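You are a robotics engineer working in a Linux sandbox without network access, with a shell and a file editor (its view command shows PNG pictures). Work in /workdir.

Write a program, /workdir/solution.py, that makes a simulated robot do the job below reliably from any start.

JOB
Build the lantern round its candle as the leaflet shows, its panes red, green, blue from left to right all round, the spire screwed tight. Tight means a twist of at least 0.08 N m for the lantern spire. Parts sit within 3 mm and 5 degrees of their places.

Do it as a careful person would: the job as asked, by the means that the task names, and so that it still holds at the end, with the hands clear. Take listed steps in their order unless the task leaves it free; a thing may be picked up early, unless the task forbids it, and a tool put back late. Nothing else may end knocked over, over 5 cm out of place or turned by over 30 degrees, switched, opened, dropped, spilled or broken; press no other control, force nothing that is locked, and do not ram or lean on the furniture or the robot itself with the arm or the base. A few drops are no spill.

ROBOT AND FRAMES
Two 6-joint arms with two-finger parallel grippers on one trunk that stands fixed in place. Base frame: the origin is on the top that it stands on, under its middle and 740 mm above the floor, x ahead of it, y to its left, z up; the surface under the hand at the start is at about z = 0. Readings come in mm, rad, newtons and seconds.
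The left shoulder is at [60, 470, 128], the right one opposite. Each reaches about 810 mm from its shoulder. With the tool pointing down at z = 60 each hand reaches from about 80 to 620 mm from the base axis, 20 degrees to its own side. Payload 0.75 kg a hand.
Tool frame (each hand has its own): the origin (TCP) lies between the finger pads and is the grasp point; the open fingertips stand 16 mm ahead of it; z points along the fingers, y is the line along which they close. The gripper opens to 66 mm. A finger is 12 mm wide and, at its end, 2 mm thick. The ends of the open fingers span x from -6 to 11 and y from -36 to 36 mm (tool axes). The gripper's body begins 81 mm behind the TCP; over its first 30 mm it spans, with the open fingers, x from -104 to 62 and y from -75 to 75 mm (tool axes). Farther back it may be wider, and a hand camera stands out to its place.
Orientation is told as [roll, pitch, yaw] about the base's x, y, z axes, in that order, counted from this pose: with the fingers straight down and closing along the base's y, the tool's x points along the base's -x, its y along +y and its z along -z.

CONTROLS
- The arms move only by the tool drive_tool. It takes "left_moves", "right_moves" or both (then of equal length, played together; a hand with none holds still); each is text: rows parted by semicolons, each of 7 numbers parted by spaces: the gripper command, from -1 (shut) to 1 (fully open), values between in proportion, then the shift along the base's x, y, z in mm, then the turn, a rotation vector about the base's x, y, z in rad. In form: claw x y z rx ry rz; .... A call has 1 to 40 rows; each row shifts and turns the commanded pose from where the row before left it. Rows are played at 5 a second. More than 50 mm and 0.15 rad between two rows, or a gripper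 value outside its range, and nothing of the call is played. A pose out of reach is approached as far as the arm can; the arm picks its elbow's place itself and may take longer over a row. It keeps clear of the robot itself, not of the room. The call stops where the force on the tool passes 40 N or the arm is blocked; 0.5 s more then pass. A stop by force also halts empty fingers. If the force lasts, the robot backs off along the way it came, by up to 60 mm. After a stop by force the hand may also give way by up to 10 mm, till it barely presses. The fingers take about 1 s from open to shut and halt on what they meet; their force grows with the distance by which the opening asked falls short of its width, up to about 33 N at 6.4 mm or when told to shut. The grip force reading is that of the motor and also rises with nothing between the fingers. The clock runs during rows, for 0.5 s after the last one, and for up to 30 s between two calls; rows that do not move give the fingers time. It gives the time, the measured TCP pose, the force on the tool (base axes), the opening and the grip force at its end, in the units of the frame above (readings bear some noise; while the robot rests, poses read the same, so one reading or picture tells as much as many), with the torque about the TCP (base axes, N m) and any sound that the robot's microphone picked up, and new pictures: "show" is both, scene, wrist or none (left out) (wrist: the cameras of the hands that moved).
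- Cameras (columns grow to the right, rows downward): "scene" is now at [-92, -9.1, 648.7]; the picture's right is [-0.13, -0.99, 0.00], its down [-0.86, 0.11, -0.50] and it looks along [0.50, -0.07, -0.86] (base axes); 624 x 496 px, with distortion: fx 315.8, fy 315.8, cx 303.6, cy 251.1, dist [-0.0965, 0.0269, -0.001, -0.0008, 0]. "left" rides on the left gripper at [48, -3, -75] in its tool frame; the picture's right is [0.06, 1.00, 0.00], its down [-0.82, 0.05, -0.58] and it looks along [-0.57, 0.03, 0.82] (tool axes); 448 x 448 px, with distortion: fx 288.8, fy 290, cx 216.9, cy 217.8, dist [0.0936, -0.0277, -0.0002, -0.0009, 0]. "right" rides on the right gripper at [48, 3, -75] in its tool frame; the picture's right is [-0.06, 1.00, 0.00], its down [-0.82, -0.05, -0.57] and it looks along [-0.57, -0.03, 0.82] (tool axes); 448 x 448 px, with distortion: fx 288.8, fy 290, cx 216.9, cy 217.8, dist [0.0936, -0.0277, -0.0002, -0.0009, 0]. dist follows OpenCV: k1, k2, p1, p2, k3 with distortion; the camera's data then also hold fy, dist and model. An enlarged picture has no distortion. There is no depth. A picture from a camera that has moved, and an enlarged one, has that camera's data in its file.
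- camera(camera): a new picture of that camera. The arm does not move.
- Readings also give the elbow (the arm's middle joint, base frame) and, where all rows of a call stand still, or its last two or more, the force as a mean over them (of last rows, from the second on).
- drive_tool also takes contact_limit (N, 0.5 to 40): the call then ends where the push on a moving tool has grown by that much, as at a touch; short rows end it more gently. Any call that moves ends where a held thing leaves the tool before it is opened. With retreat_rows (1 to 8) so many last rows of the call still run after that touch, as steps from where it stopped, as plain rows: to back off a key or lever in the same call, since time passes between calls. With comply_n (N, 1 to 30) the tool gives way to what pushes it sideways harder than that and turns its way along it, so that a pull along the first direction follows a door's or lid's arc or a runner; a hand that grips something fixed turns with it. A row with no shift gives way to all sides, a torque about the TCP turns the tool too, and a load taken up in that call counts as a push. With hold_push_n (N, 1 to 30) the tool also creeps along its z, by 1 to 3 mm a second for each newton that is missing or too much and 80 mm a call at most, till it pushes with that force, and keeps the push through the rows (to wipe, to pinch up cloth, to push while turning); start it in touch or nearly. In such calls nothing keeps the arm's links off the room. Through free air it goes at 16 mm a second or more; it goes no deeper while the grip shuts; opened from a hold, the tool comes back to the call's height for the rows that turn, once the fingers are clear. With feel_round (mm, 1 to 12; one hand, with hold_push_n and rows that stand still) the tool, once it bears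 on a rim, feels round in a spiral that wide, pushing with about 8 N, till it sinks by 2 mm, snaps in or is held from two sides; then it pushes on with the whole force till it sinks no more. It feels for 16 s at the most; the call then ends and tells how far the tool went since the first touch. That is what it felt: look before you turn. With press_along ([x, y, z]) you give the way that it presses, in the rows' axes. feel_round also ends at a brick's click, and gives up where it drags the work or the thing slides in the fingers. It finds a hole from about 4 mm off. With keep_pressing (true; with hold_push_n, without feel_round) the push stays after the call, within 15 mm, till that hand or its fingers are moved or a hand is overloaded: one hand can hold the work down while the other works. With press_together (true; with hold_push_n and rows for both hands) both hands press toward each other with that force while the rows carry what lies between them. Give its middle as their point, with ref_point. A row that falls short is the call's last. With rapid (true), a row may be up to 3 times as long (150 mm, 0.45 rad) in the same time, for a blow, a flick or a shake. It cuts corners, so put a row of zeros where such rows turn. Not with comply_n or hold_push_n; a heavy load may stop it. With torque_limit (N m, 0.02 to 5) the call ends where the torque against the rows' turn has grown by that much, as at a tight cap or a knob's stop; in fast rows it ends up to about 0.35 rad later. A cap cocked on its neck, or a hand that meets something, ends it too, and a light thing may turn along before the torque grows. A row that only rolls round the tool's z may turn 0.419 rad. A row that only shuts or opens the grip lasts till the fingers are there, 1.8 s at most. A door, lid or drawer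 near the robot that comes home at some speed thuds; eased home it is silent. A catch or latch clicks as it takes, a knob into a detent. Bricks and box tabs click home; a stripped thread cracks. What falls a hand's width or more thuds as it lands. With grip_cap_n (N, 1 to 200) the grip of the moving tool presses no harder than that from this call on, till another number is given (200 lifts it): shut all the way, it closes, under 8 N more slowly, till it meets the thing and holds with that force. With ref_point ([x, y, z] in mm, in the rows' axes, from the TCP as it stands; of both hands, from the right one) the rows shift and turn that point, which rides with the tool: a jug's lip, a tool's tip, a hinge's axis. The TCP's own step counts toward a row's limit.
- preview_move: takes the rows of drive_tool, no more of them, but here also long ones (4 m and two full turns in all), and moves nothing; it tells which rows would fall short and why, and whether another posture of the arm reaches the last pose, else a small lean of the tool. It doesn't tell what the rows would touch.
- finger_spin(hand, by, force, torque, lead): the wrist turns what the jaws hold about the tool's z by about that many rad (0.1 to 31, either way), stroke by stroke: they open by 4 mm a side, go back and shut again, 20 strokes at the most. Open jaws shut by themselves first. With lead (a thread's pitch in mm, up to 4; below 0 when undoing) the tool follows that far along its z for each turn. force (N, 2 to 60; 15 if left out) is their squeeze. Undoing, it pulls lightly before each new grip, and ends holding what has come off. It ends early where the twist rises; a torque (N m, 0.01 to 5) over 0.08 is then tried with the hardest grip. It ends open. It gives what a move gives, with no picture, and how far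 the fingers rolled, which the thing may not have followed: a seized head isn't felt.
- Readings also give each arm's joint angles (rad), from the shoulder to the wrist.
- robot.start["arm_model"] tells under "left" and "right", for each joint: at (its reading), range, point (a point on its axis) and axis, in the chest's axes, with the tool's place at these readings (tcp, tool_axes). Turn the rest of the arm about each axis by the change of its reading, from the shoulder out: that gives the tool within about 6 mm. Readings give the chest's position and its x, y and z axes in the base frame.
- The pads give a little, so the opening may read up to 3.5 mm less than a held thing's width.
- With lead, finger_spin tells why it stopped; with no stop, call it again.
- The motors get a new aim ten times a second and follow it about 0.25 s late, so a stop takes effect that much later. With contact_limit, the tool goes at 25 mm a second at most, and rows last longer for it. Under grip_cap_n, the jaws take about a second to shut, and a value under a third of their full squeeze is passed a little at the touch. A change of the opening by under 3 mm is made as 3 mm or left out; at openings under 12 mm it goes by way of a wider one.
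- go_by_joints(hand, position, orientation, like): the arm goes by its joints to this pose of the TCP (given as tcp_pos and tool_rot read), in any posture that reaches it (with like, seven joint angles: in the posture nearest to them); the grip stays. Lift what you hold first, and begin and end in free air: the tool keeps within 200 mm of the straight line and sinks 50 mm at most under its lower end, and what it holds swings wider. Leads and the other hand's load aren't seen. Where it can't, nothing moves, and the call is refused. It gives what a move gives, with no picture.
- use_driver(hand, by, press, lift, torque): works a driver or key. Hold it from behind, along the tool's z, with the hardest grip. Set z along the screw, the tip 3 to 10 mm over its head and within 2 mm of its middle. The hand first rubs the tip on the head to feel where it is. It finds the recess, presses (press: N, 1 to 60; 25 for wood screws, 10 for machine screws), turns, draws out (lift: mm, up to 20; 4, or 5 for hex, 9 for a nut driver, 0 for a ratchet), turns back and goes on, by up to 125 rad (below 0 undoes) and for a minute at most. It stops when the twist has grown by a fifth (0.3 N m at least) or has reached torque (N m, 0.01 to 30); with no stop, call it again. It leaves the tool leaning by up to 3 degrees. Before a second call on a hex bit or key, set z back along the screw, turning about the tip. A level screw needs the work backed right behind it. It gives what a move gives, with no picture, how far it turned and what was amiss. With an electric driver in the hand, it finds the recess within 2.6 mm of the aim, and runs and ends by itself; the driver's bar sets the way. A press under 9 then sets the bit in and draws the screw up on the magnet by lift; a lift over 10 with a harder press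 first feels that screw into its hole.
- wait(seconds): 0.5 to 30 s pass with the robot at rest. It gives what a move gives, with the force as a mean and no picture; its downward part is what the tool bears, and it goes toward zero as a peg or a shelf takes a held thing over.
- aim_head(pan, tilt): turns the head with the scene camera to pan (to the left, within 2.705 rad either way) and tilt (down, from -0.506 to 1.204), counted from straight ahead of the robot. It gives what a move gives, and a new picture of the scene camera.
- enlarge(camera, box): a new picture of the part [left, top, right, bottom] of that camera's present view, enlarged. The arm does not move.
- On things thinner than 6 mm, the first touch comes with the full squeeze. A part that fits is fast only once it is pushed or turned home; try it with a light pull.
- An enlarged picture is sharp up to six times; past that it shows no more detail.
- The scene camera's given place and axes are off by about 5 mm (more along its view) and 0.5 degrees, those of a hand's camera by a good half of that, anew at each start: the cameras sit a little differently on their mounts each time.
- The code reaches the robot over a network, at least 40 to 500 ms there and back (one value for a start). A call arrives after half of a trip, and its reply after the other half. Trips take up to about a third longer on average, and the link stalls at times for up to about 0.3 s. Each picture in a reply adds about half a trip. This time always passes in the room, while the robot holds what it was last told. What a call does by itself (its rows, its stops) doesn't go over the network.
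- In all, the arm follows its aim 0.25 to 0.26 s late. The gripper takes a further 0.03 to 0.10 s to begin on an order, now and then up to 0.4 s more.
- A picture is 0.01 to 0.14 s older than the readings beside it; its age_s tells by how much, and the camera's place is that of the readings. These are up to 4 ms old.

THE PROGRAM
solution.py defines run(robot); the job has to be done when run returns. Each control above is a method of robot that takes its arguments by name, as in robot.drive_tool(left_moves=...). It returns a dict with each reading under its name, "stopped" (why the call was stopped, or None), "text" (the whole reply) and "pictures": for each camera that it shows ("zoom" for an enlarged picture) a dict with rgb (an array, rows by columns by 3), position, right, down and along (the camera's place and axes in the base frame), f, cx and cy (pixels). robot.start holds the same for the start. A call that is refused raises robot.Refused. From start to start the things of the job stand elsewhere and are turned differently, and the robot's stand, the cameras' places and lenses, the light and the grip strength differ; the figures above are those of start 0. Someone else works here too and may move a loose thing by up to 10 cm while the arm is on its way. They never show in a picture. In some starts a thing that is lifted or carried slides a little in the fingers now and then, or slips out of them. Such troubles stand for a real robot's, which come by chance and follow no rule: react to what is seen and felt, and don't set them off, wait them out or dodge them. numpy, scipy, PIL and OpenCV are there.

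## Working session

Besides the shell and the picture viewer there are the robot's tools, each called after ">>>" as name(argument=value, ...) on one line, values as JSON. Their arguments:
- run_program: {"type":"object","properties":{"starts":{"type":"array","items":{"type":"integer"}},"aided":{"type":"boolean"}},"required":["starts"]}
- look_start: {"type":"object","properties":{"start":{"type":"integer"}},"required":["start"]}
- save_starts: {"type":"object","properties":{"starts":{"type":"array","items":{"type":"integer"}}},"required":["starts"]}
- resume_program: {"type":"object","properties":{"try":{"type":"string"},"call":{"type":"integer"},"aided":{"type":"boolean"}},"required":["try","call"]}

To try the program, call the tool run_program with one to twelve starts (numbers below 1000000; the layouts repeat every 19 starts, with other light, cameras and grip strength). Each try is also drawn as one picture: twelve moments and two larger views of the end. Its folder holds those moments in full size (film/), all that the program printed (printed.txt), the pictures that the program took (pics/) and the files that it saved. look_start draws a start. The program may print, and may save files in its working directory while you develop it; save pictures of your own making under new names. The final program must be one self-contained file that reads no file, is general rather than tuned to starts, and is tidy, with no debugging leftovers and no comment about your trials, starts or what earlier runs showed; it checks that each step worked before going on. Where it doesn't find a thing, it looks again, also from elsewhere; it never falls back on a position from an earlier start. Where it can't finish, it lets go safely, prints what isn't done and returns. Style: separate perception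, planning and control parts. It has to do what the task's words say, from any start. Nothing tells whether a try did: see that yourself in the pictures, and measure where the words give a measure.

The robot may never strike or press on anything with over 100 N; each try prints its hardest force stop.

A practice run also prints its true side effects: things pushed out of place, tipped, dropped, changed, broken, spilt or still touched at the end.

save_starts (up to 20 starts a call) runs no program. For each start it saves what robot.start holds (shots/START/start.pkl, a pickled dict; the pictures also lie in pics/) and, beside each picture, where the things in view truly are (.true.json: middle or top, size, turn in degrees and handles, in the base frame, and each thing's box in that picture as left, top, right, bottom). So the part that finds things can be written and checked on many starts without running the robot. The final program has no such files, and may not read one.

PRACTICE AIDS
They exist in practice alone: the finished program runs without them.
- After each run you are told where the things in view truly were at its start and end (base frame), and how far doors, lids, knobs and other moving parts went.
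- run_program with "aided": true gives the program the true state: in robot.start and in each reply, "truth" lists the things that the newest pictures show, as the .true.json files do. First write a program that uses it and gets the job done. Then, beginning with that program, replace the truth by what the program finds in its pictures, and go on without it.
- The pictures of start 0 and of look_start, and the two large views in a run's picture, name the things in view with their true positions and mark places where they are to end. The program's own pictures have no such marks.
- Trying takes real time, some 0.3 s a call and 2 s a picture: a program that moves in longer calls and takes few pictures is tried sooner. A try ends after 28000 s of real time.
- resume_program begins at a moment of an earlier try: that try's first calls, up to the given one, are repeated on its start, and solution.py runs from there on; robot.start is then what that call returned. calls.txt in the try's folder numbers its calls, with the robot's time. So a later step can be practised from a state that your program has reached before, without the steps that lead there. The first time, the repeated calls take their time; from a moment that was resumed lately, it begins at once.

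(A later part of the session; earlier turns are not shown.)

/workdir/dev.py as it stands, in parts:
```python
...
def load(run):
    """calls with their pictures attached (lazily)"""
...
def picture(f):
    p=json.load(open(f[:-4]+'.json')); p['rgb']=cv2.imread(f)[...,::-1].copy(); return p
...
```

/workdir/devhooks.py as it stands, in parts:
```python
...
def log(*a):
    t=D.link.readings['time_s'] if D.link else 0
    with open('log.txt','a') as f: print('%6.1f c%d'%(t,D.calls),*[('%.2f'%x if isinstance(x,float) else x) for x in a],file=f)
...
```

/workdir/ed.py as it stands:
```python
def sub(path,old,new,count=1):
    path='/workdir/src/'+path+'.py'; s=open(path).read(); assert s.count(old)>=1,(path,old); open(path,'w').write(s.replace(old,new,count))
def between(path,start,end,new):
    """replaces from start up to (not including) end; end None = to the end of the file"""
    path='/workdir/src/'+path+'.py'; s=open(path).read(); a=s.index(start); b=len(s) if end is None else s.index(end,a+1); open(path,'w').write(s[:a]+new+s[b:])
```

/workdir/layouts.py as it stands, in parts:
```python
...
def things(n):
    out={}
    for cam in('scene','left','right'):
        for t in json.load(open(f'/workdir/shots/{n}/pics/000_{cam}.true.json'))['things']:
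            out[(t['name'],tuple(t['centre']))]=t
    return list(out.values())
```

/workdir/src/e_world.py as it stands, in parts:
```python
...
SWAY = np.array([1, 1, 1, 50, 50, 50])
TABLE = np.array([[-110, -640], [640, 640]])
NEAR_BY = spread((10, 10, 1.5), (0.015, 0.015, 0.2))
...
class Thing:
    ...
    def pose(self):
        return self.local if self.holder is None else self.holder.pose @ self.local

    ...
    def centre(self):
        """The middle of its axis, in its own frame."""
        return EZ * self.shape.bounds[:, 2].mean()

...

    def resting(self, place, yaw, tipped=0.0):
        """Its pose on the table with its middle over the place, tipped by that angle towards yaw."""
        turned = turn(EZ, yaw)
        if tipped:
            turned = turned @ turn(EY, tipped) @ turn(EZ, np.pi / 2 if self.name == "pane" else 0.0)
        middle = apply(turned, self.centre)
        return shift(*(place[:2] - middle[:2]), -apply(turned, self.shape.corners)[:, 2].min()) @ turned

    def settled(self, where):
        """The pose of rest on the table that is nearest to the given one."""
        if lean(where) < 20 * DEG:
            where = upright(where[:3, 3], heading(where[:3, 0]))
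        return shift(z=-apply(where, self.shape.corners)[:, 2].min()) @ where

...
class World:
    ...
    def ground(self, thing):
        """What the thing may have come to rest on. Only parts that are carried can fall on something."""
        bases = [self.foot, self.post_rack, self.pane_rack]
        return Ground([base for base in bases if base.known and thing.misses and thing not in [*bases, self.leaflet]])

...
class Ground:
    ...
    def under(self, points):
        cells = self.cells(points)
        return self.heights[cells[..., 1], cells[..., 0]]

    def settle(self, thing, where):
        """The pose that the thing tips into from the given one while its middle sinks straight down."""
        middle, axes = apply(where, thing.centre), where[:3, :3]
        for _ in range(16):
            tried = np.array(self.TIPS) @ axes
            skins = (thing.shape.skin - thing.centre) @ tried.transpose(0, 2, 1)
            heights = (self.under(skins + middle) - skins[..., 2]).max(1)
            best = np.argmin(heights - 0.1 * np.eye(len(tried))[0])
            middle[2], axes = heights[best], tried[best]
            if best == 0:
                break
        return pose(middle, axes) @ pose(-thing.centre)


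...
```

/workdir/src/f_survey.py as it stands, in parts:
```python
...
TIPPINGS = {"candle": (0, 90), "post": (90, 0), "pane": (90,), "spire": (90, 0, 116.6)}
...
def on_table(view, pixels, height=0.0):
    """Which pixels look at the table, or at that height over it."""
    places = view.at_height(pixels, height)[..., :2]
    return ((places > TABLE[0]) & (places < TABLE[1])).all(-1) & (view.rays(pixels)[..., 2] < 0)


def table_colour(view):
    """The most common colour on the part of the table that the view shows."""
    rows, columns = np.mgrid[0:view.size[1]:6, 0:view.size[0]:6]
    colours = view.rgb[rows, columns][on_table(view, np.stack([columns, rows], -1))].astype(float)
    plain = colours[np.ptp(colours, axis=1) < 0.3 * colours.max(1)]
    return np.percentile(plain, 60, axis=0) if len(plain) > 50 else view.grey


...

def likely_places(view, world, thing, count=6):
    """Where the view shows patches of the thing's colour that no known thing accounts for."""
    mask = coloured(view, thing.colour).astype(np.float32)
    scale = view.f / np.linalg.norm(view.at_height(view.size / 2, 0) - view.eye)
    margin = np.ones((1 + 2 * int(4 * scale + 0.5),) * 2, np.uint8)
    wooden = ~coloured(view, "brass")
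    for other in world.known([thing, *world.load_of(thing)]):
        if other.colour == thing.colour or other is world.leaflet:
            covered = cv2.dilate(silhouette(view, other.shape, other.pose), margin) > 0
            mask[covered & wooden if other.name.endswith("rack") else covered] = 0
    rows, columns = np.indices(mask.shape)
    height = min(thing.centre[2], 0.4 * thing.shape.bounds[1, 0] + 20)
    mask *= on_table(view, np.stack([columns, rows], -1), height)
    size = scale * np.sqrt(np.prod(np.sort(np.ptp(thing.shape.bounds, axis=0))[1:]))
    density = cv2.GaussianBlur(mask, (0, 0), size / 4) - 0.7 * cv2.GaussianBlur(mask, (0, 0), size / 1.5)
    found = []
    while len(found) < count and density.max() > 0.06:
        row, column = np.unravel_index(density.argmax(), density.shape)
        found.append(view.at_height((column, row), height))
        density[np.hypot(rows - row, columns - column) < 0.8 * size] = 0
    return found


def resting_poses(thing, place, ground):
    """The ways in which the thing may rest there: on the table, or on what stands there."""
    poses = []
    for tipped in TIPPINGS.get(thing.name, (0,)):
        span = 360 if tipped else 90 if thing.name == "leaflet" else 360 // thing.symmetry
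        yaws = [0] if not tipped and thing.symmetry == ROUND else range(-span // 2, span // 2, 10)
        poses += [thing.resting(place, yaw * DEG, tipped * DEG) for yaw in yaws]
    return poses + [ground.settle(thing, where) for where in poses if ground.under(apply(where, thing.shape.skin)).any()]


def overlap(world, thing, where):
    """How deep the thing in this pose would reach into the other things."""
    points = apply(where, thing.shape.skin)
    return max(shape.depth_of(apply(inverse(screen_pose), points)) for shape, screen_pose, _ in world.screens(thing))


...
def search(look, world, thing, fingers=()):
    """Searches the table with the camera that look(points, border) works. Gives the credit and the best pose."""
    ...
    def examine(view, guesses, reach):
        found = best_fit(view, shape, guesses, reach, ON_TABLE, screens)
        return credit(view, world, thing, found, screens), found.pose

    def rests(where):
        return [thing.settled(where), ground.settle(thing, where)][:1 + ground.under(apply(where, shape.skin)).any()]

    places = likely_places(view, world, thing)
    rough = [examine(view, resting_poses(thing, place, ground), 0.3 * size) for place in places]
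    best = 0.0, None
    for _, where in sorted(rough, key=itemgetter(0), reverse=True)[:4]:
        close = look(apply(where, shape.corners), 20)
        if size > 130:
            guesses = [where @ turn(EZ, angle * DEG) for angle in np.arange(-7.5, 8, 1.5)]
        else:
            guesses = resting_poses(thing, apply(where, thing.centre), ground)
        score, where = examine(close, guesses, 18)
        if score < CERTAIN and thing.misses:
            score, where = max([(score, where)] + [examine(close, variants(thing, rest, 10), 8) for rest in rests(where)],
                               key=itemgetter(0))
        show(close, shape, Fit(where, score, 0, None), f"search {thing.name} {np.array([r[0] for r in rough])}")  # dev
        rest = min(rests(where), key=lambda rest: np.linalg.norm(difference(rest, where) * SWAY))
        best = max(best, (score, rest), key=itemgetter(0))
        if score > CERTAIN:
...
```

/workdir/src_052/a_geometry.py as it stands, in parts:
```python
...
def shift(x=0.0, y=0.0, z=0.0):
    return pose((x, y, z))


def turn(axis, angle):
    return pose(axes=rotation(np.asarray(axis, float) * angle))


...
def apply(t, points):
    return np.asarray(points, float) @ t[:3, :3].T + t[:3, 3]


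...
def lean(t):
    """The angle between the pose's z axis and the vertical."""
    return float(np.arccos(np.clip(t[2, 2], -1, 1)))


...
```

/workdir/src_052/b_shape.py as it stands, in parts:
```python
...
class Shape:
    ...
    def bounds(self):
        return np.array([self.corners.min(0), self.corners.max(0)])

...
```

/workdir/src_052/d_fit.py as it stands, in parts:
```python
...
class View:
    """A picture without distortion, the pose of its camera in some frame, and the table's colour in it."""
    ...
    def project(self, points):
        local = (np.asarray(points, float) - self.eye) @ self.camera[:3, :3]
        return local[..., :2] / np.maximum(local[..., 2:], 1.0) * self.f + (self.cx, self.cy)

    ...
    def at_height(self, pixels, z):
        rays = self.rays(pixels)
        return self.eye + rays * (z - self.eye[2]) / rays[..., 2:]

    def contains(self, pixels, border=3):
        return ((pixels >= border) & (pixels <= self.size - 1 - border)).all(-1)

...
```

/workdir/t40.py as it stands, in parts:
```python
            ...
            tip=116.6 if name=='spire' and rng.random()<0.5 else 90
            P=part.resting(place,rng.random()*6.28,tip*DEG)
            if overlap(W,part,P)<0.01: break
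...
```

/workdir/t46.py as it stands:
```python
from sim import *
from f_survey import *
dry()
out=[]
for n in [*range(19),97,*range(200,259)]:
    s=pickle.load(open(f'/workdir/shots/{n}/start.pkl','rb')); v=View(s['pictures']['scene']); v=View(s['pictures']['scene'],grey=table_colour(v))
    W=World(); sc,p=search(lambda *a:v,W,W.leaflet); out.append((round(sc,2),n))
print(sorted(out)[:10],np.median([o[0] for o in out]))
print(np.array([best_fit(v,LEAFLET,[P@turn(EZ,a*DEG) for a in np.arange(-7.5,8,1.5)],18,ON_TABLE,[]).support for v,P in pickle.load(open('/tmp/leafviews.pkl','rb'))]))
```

```bash
cd /workdir && sed -i 's/^dry()$/dry(); f_survey.show=lambda *a:None/' t46.py && python t46.py; cat > t47.py <<'EOF'
"""offline: search() on a saved head picture with the world of an overlay pickle. t47.py run start ovn thingname picindex"""
from sim import *
import glob,json,time
from f_survey import *
import dev
f_survey.show=lambda *a:None
def world_of(path):
    d=pickle.load(open(path,'rb')); W=World()
    for t,(name,P,local,h) in zip(W.things,d['things']):
        t.local=local; t.holder=W.things[h] if isinstance(h,int) else None
    return W,d
ims=[]
for s,n,name in ((300,None,'post'),(302,None,'roof'),(304,55,'post'),(305,None,'post'),(301,111,'spire')):
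    R_=f'/workdir/runs/058_start{s}'; L=open(R_+'/log.txt').read(); import re
    n=n or int(re.search(r'DROP %s.*?\[(\d+)\] search'%name,L,re.S).group(1))
    W,d=world_of(R_+'/ov/%03d.pkl'%n); thing=[t for t in W.things if t.name==name and t.local is None][0]; thing.misses=[np.array([0,0,300.])]
    pic=dev.picture(sorted(glob.glob(R_+'/pics/*scene.png'))[-3]); v=View(pic); g=table_colour(v); v=View(pic,grey=g)
    closes=[]
    for k in range(n,n+4):
        e=pickle.load(open(R_+'/ov/%03d.pkl'%k,'rb')); closes.append(View(dict(rgb=cv2.imdecode(e['rgb'],1),f=e['f'],cx=e['cx'],cy=e['cy']),e['camera'],g))
    def look(points=None,border=0):
        if points is None: return v
        return next((c for c in closes if c.contains(c.project(points)).all()),v)
    t=time.time(); sc,p=search(look,W,thing); print(s,name,'%.2f'%sc,apply(p,thing.centre),'lean %.0f'%(lean(p)/DEG),'%.1fs'%(time.time()-t),[x[:2].round().tolist() for x in likely_places(v,W,thing)])
EOF
python t47.py
```

```text
[(np.float64(0.65), 229), (np.float64(0.68), 8), (np.float64(0.69), 255), (np.float64(0.7), 235), (np.float64(0.71), 254), (np.float64(0.72), 214), (np.float64(0.72), 218), (np.float64(0.72), 225), (np.float64(0.73), 243), (np.float64(0.73), 248)] 0.84
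[0.85 0.96 0.95 0.78 0.98 0.97 0.97 0.95 0.98 0.62 0.86 0.66 0.98 0.97 0.96 0.97]
300 post 0.81 [355.5  251.83  32.4 ] lean 90 4.9s [[354.0, 278.0], [357.0, 243.0], [460.0, 633.0], [321.0, 634.0], [357.0, 633.0], [418.0, 634.0]]
302 roof 0.92 [320.02 -88.53  57.14] lean 14 1.1s [[298.0, -92.0]]
304 post 0.66 [435.42 649.96  56.  ] lean 0 7.5s [[106.0, 233.0], [145.0, 273.0], [264.0, 372.0], [397.0, 636.0], [435.0, 635.0], [301.0, 635.0]]
305 post 0.41 [412.41 638.79   7.95] lean 90 7.3s [[556.0, 620.0], [237.0, 617.0], [508.0, 617.0], [307.0, 615.0], [459.0, 616.0], [417.0, 614.0]]
301 spire 0.59 [292.67  29.81  14.14] lean 90 9.9s [[172.0, 66.0], [235.0, 64.0], [269.0, 52.0], [296.0, 41.0], [266.0, -221.0], [250.0, -188.0]]
```

```bash
cd /workdir && cat > /tmp/e.py <<'EOF'
from ed import *
sub('e_world','TABLE = np.array([[-110, -640], [640, 640]])','TABLE = np.array([[-110, -585], [640, 585]])')
sub('f_survey','def likely_places(view, world, thing, count=6):\n    """Where the view shows','def likely_pixels(view, world, thing, count=6):\n    """Where the view shows')
sub('f_survey','''    height = min(thing.centre[2], 0.4 * thing.shape.bounds[1, 0] + 20)
    mask *= on_table(view, np.stack([columns, rows], -1), height)
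''','''    mask *= on_table(view, np.stack([columns, rows], -1), thing.centre[2])
''')
sub('f_survey','found.append(view.at_height((column, row), height))','found.append((column, row))')
between('f_survey','def resting_poses(','def overlap(','''def resting_poses(view, thing, pixel, ground):
    """The ways in which a thing whose middle is seen at the pixel may rest: on the table, or on what stands there."""
    def in_sight(where):
        middle = apply(where, thing.centre)
        return pose(view.at_height(pixel, middle[2]) - middle) @ where

    poses = []
    for tipped in TIPPINGS.get(thing.name, (0,)):
        span = 360 if tipped else 90 if thing.name == "leaflet" else 360 // thing.symmetry
        yaws = [0] if not tipped and thing.symmetry == ROUND else range(-span // 2, span // 2, 10)
        poses += [in_sight(thing.resting(yaw * DEG, tipped * DEG)) for yaw in yaws]
    raised = [in_sight(shift(z=15) @ where) for where in poses]
    return poses + [in_sight(ground.settle(thing, where)) for where in raised if ground.bears(thing, where)]


''')
sub('f_survey','''    def rests(where):
        return [thing.settled(where), ground.settle(thing, where)][:1 + ground.under(apply(where, shape.skin)).any()]

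    places = likely_places(view, world, thing)
    rough = [examine(view, resting_poses(thing, place, ground), 0.3 * size) for place in places]
''','''    def rests(where):
        return [thing.settled(where)] + ([ground.settle(thing, where)] if ground.bears(thing, where) else [])

    pixels = likely_pixels(view, world, thing)
    rough = [examine(view, resting_poses(view, thing, pixel, ground), 0.3 * size) for pixel in pixels]
''')
sub('f_survey','guesses = resting_poses(thing, apply(where, thing.centre), ground)','guesses = resting_poses(close, thing, close.project(apply(where, thing.centre)), ground)')
between('e_world','    def resting(self','    def settled(self','''    def resting(self, yaw, tipped=0.0):
        """Its pose on the table when it is tipped by that angle towards yaw."""
        turned = turn(EZ, yaw)
        if tipped:
            turned = turned @ turn(EY, tipped) @ turn(EZ, np.pi / 2 if self.name == "pane" else 0.0)
        return shift(z=-apply(turned, self.shape.corners)[:, 2].min()) @ turned

''')
sub('e_world','''    def settle(self, thing, where):''','''    def bears(self, thing, where):
        return self.under(apply(where, thing.shape.skin)).any()

    def settle(self, thing, where):''')
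EOF
python /tmp/e.py; grep -n "\.resting(" src/*.py *.py | cut -c1-60; sed -i 's/P=part.resting(place,rng.random()\*6.28,tip\*DEG)/P=part.resting(rng.random()*6.28,tip*DEG); P=pose((place-apply(P,part.centre))*(1,1,0))@P/' t40.py; sed -i 's/\[x\[:2\].round().tolist() for x in likely_places(v,W,thing)\]/[v.at_height(x,20)[:2].round().tolist() for x in likely_pixels(v,W,thing)]/; s/^f_survey.show=.*/f_survey.show=lambda v,s,f,t:print("   %.2f"%f.support,f.pose[:3,3],round(lean(f.pose)\/DEG),t)/' t47.py; python t47.py; python t46.py
```

```text
src/f_survey.py:79:        poses += [in_sight(thing.resting(
sol_043.py:887:        poses += [thing.resting(place, yaw * 
t40.py:28:            P=part.resting(place,rng.random()*6.28
   0.86 [ 199.17 -152.5    38.88] 89 search post [0.11 0.77 0.78 0.52 0.68 0.85]
300 post 0.86 [ 212.43 -206.91   35.72] lean 90 5.1s [[356.0, 279.0], [359.0, 244.0], [368.0, 213.0], [356.0, 314.0], [245.0, -318.0], [227.0, -247.0]]
   0.92 [314.62 -95.18  15.35] 12 search roof [0.74]
302 roof 0.92 [320.02 -88.53  56.78] lean 16 0.9s [[311.0, -95.0]]
   0.82 [ 267.58 -300.72   25.35] 82 search post [0.68 0.58 0.38 0.38 0.81 0.56]
304 post 0.82 [ 242.88 -350.38   35.49] lean 88 5.2s [[109.0, 236.0], [146.0, 274.0], [266.0, 374.0], [300.0, 404.0], [230.0, -372.0], [177.0, 353.0]]
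   0.31 [408.   608.04   0.89] 0 search post [0.48 0.43 0.42 0.67 0.44 0.32]
   0.39 [279.77 582.86   9.8 ] 91 search post [0.48 0.43 0.42 0.67 0.44 0.32]
   0.28 [383.04 602.09  -1.13] 0 search post [0.48 0.43 0.42 0.67 0.44 0.32]
   0.00 [277.13 587.73   8.32] 90 search post [0.48 0.43 0.42 0.67 0.44 0.32]
305 post 0.39 [279.67 638.86   8.38] lean 91 5.8s [[241.0, 606.0], [304.0, 606.0], [340.0, 606.0], [432.0, 607.0], [388.0, 606.0], [277.0, 292.0]]
   0.49 [216.55  37.39  19.42] 117 search spire [0.82 0.72 0.72 0.82 0.   0.5 ]
   0.59 [312.19  21.92  13.43] 90 search spire [0.82 0.72 0.72 0.82 0.   0.5 ]
   0.45 [221.69  49.38  25.26] 126 search spire [0.82 0.72 0.72 0.82 0.   0.5 ]
   0.46 [220.72  50.    26.12] 127 search spire [0.82 0.72 0.72 0.82 0.   0.5 ]
301 spire 0.59 [292.73  29.81  14.14] lean 90 8.8s [[172.0, 66.0], [235.0, 65.0], [269.0, 52.0], [297.0, 41.0], [266.0, -221.0], [250.0, -189.0]]
[(np.float64(0.68), 8), (np.float64(0.69), 255), (np.float64(0.72), 214), (np.float64(0.72), 218), (np.float64(0.72), 225), (np.float64(0.72), 248), (np.float64(0.73), 235), (np.float64(0.73), 244), (np.float64(0.74), 250), (np.float64(0.75), 13)] 0.85
[0.85 0.96 0.95 0.78 0.98 0.97 0.97 0.95 0.98 0.62 0.86 0.66 0.98 0.97 0.96 0.97]
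```

```bash
cd /workdir; wc -l src/*.py; ls
```

```text
    91 src/a_geometry.py
   137 src/b_shape.py
   172 src/c_parts.py
   236 src/d_fit.py
   215 src/e_world.py
   171 src/f_survey.py
    76 src/g_kin.py
   261 src/h_arm.py
    45 src/i_calibration.py
   144 src/j_planner.py
   259 src/k_grasps.py
   338 src/l_skills.py
   336 src/m_job.py
  2481 total
__pycache__
build.py
dev.py
devhooks.py
drops.py
ed.py
exp.py
id5.pkl
lab.py
lags.py
layouts.py
lg.py
m_fing.py
m_foot.py
m_more.py
m_peg.py
m_rack.py
m_rest.py
mos.py
ov.py
pics
rec.py
replay.py
res.py
runs
shots
sim.py
sl.py
sol_043.py
solution.py
src
src_033
src_038
src_044
src_052
start0
stub.py
t1.py
t10.py
t11.py
t12.py
t13.py
t14.py
t15.py
t16.py
t17.py
t18.py
t19.py
t2.py
t20.py
t21.py
t22.py
t23.py
t24.py
t25.py
t26.py
t27.py
t28.py
t29.py
t3.py
t30.py
t31.py
t32.py
t33.py
t34.py
t35.py
t36.py
t37.py
t38.py
t4.py
t40.py
t41.py
t42.py
t43.py
t44.py
t45.py
t46.py
t47.py
t5.py
t6.py
t7.py
t8.py
t9.py
tp.py
view
xp.py
```

```bash
cd /workdir; cat src/f_survey.py; cat t47.py
```

```text
from e_world import *
from operator import itemgetter
from scipy.optimize import linear_sum_assignment
from devhooks import *  # dev
# =============================================================================
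# Perception: searching the table
# =============================================================================

HUES = {"warm": (38, 20, 0.37), "brass": (40, 18, 0.6),
        "red": (-4, 18, 0.3), "green": (130, 50, 0.22), "blue": (228, 35, 0.25)}
TIPPINGS = {"candle": (0, 90), "post": (90, 0), "pane": (90,), "spire": (90, 0, 116.6)}
ON_TABLE = spread((30, 30, 3), (0.01, 0.01, 0.3))


def on_table(view, pixels, height=0.0):
    """Which pixels look at the table, or at that height over it."""
    places = view.at_height(pixels, height)[..., :2]
    return ((places > TABLE[0]) & (places < TABLE[1])).all(-1) & (view.rays(pixels)[..., 2] < 0)


def table_colour(view):
    """The most common colour on the part of the table that the view shows."""
    rows, columns = np.mgrid[0:view.size[1]:6, 0:view.size[0]:6]
    colours = view.rgb[rows, columns][on_table(view, np.stack([columns, rows], -1))].astype(float)
    plain = colours[np.ptp(colours, axis=1) < 0.3 * colours.max(1)]
    return np.percentile(plain, 60, axis=0) if len(plain) > 50 else view.grey


def coloured(view, colour):
    """Which pixels have this colour, with the table's colour taken as grey."""
    balanced = cv2.GaussianBlur(view.rgb.astype(np.float32), (0, 0), 0.8) / view.grey.astype(np.float32)
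    hue, saturation, value = cv2.split(cv2.cvtColor(balanced, cv2.COLOR_RGB2HSV))
    if colour == "white":
        return (saturation < 0.22) & (value > 1.22)
    middle, width, least = HUES[colour]
    return (np.abs(wrap(hue - middle, 360)) < width) & (saturation > least) & (value > 0.3)


def silhouette(view, shape, where):
    mask = np.zeros(view.size[::-1], np.uint8)
    for _, _, _, corners in shape.solids:
        pixels = np.clip(view.project(apply(where, corners)), -5000, 5000)
        cv2.fillConvexPoly(mask, cv2.convexHull(np.round(pixels).astype(np.int32)), 1)
    return mask


def likely_pixels(view, world, thing, count=6):
    """Where the view shows patches of the thing's colour that no known thing accounts for."""
    mask = coloured(view, thing.colour).astype(np.float32)
    scale = view.f / np.linalg.norm(view.at_height(view.size / 2, 0) - view.eye)
    margin = np.ones((1 + 2 * int(4 * scale + 0.5),) * 2, np.uint8)
    wooden = ~coloured(view, "brass")
    for other in world.known([thing, *world.load_of(thing)]):
        if other.colour == thing.colour or other is world.leaflet:
            covered = cv2.dilate(silhouette(view, other.shape, other.pose), margin) > 0
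            mask[covered & wooden if other.name.endswith("rack") else covered] = 0
    rows, columns = np.indices(mask.shape)
    mask *= on_table(view, np.stack([columns, rows], -1), thing.centre[2])
    size = scale * np.sqrt(np.prod(np.sort(np.ptp(thing.shape.bounds, axis=0))[1:]))
    density = cv2.GaussianBlur(mask, (0, 0), size / 4) - 0.7 * cv2.GaussianBlur(mask, (0, 0), size / 1.5)
    found = []
    while len(found) < count and density.max() > 0.06:
        row, column = np.unravel_index(density.argmax(), density.shape)
        found.append((column, row))
        density[np.hypot(rows - row, columns - column) < 0.8 * size] = 0
    return found


def resting_poses(view, thing, pixel, ground):
    """The ways in which a thing whose middle is seen at the pixel may rest: on the table, or on what stands there."""
    def in_sight(where):
        middle = apply(where, thing.centre)
        return pose(view.at_height(pixel, middle[2]) - middle) @ where

    poses = []
    for tipped in TIPPINGS.get(thing.name, (0,)):
        span = 360 if tipped else 90 if thing.name == "leaflet" else 360 // thing.symmetry
        yaws = [0] if not tipped and thing.symmetry == ROUND else range(-span // 2, span // 2, 10)
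        poses += [in_sight(thing.resting(yaw * DEG, tipped * DEG)) for yaw in yaws]
    raised = [in_sight(shift(z=15) @ where) for where in poses]
    return poses + [in_sight(ground.settle(thing, where)) for where in raised if ground.bears(thing, where)]


def overlap(world, thing, where):
    """How deep the thing in this pose would reach into the other things."""
    points = apply(where, thing.shape.skin)
    return max(shape.depth_of(apply(inverse(screen_pose), points)) for shape, screen_pose, _ in world.screens(thing))


def credit(view, world, thing, found, screens):
    """How well a fit is borne out by edges and colour, how much of it is in view, and whether it has room."""
    shape = world.assembly(thing)
    in_view = len(Outline(view, shape, found.pose, screens).points) / (len(Outline(view, shape, found.pose).points) + 1)
    share = colour_shares(view, thing, found.pose, screens, [thing.colour])[0]
    missed = any(np.linalg.norm(apply(found.pose, thing.centre) - place) < 15 for place in thing.misses)
    return (found.support * min(1.0, share / 0.45) * min(1.0, in_view / 0.4) * (0.75 if missed else 1.0)
            * np.interp(overlap(world, thing, found.pose), (8, 16), (1, 0)))


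def search(look, world, thing, fingers=()):
    """Searches the table with the camera that look(points, border) works. Gives the credit and the best pose."""
    view, shape, screens = look(), world.assembly(thing), [*world.screens(thing), *fingers]
    size, ground = np.ptp(shape.bounds, axis=0).max(), world.ground(thing)

    def examine(view, guesses, reach):
        found = best_fit(view, shape, guesses, reach, ON_TABLE, screens)
        return credit(view, world, thing, found, screens), found.pose

    def rests(where):
        return [thing.settled(where)] + ([ground.settle(thing, where)] if ground.bears(thing, where) else [])

    pixels = likely_pixels(view, world, thing)
    rough = [examine(view, resting_poses(view, thing, pixel, ground), 0.3 * size) for pixel in pixels]
    best = 0.0, None
    for _, where in sorted(rough, key=itemgetter(0), reverse=True)[:4]:
        close = look(apply(where, shape.corners), 20)
        if size > 130:
            guesses = [where @ turn(EZ, angle * DEG) for angle in np.arange(-7.5, 8, 1.5)]
        else:
            guesses = resting_poses(close, thing, close.project(apply(where, thing.centre)), ground)
        score, where = examine(close, guesses, 18)
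        if score < CERTAIN and thing.misses:
            score, where = max([(score, where)] + [examine(close, variants(thing, rest, 10), 8) for rest in rests(where)],
                               key=itemgetter(0))
        show(close, shape, Fit(where, score, 0, None), f"search {thing.name} {np.array([r[0] for r in rough])}")  # dev
        rest = min(rests(where), key=lambda rest: np.linalg.norm(difference(rest, where) * SWAY))
        best = max(best, (score, rest), key=itemgetter(0))
        if score > CERTAIN:
            break
    return best


def colour_shares(view, part, where, screens, colours):
    """For each colour, the share of the part's visible surface that shows it."""
    points = apply(where, part.shape.skin)
    points += 0.15 * (apply(where, part.centre) - points)
    points = points[view.contains(view.project(points))]
    for shape, screen_pose, _ in screens:
        local = inverse(screen_pose)
        points = points[~shape.hides(apply(local, view.eye), apply(local, points), 1.0)]
    columns, rows = np.round(view.project(points)).astype(int).T
    return np.array([coloured(view, colour)[rows, columns].sum() / (len(points) + 5) for colour in colours])


def search_places(view, world, part, base, places, screens):
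    """The part's pose, if the view shows it in one of these places of a rack or the foot."""
    screens = world.screens(part) + screens
    rolls = np.arange(-60, 60, 12) if part.name == "post" and base is not world.foot else [0]
    reach = 25 if base is world.pane_rack else 3
    best, best_score = None, SURE
    for place in places:
        guesses = [base.pose @ place @ turn(EZ, roll * DEG) for roll in rolls]
        found = best_fit(view, part.shape, guesses, reach, NEAR_BY, screens)
        off = np.abs((inverse(base.pose @ place) @ found.pose)[:3, 3]) - (reach + 1, 4, 4)
        share = colour_shares(view, part, found.pose, screens, [part.colour])[0]
        score = found.support * min(1.0, share / 0.45, found.count / 40) * (off.max() < 0)
        show(view, part.shape, found, f"place {part.name} {score:.2f} {share:.2f}", base.pose @ place)  # dev
        if score > best_score:
            best, best_score = found.pose, score
    return best


def sort_panes(view, world):
    """Notes which of the panes in the rack has which colour."""
    panes = world.load_of(world.pane_rack)
    colours = [pane.colour for pane in panes]
    shares = [colour_shares(view, pane, pane.pose, world.screens(pane), colours) for pane in panes]
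    places = [pane.local for pane in panes]
    for k, place in zip(linear_sum_assignment(shares, maximize=True)[1], places):
        panes[k].local = place
    log("pane shares", np.sort(shares, axis=1)[:, [-1, -3]].T)  # dev
"""offline: search() on a saved head picture with the world of an overlay pickle. t47.py run start ovn thingname picindex"""
from sim import *
import glob,json,time
from f_survey import *
import dev
f_survey.show=lambda v,s,f,t:print("   %.2f"%f.support,f.pose[:3,3],round(lean(f.pose)/DEG),t)
def world_of(path):
    d=pickle.load(open(path,'rb')); W=World()
    for t,(name,P,local,h) in zip(W.things,d['things']):
        t.local=local; t.holder=W.things[h] if isinstance(h,int) else None
    return W,d
ims=[]
for s,n,name in ((300,None,'post'),(302,None,'roof'),(304,55,'post'),(305,None,'post'),(301,111,'spire')):
    R_=f'/workdir/runs/058_start{s}'; L=open(R_+'/log.txt').read(); import re
    n=n or int(re.search(r'DROP %s.*?\[(\d+)\] search'%name,L,re.S).group(1))
    W,d=world_of(R_+'/ov/%03d.pkl'%n); thing=[t for t in W.things if t.name==name and t.local is None][0]; thing.misses=[np.array([0,0,300.])]
    pic=dev.picture(sorted(glob.glob(R_+'/pics/*scene.png'))[-3]); v=View(pic); g=table_colour(v); v=View(pic,grey=g)
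    closes=[]
    for k in range(n,n+4):
        e=pickle.load(open(R_+'/ov/%03d.pkl'%k,'rb')); closes.append(View(dict(rgb=cv2.imdecode(e['rgb'],1),f=e['f'],cx=e['cx'],cy=e['cy']),e['camera'],g))
    def look(points=None,border=0):
        if points is None: return v
        return next((c for c in closes if c.contains(c.project(points)).all()),v)
    t=time.time(); sc,p=search(look,W,thing); print(s,name,'%.2f'%sc,apply(p,thing.centre),'lean %.0f'%(lean(p)/DEG),'%.1fs'%(time.time()-t),[v.at_height(x,20)[:2].round().tolist() for x in likely_pixels(v,W,thing)])
```

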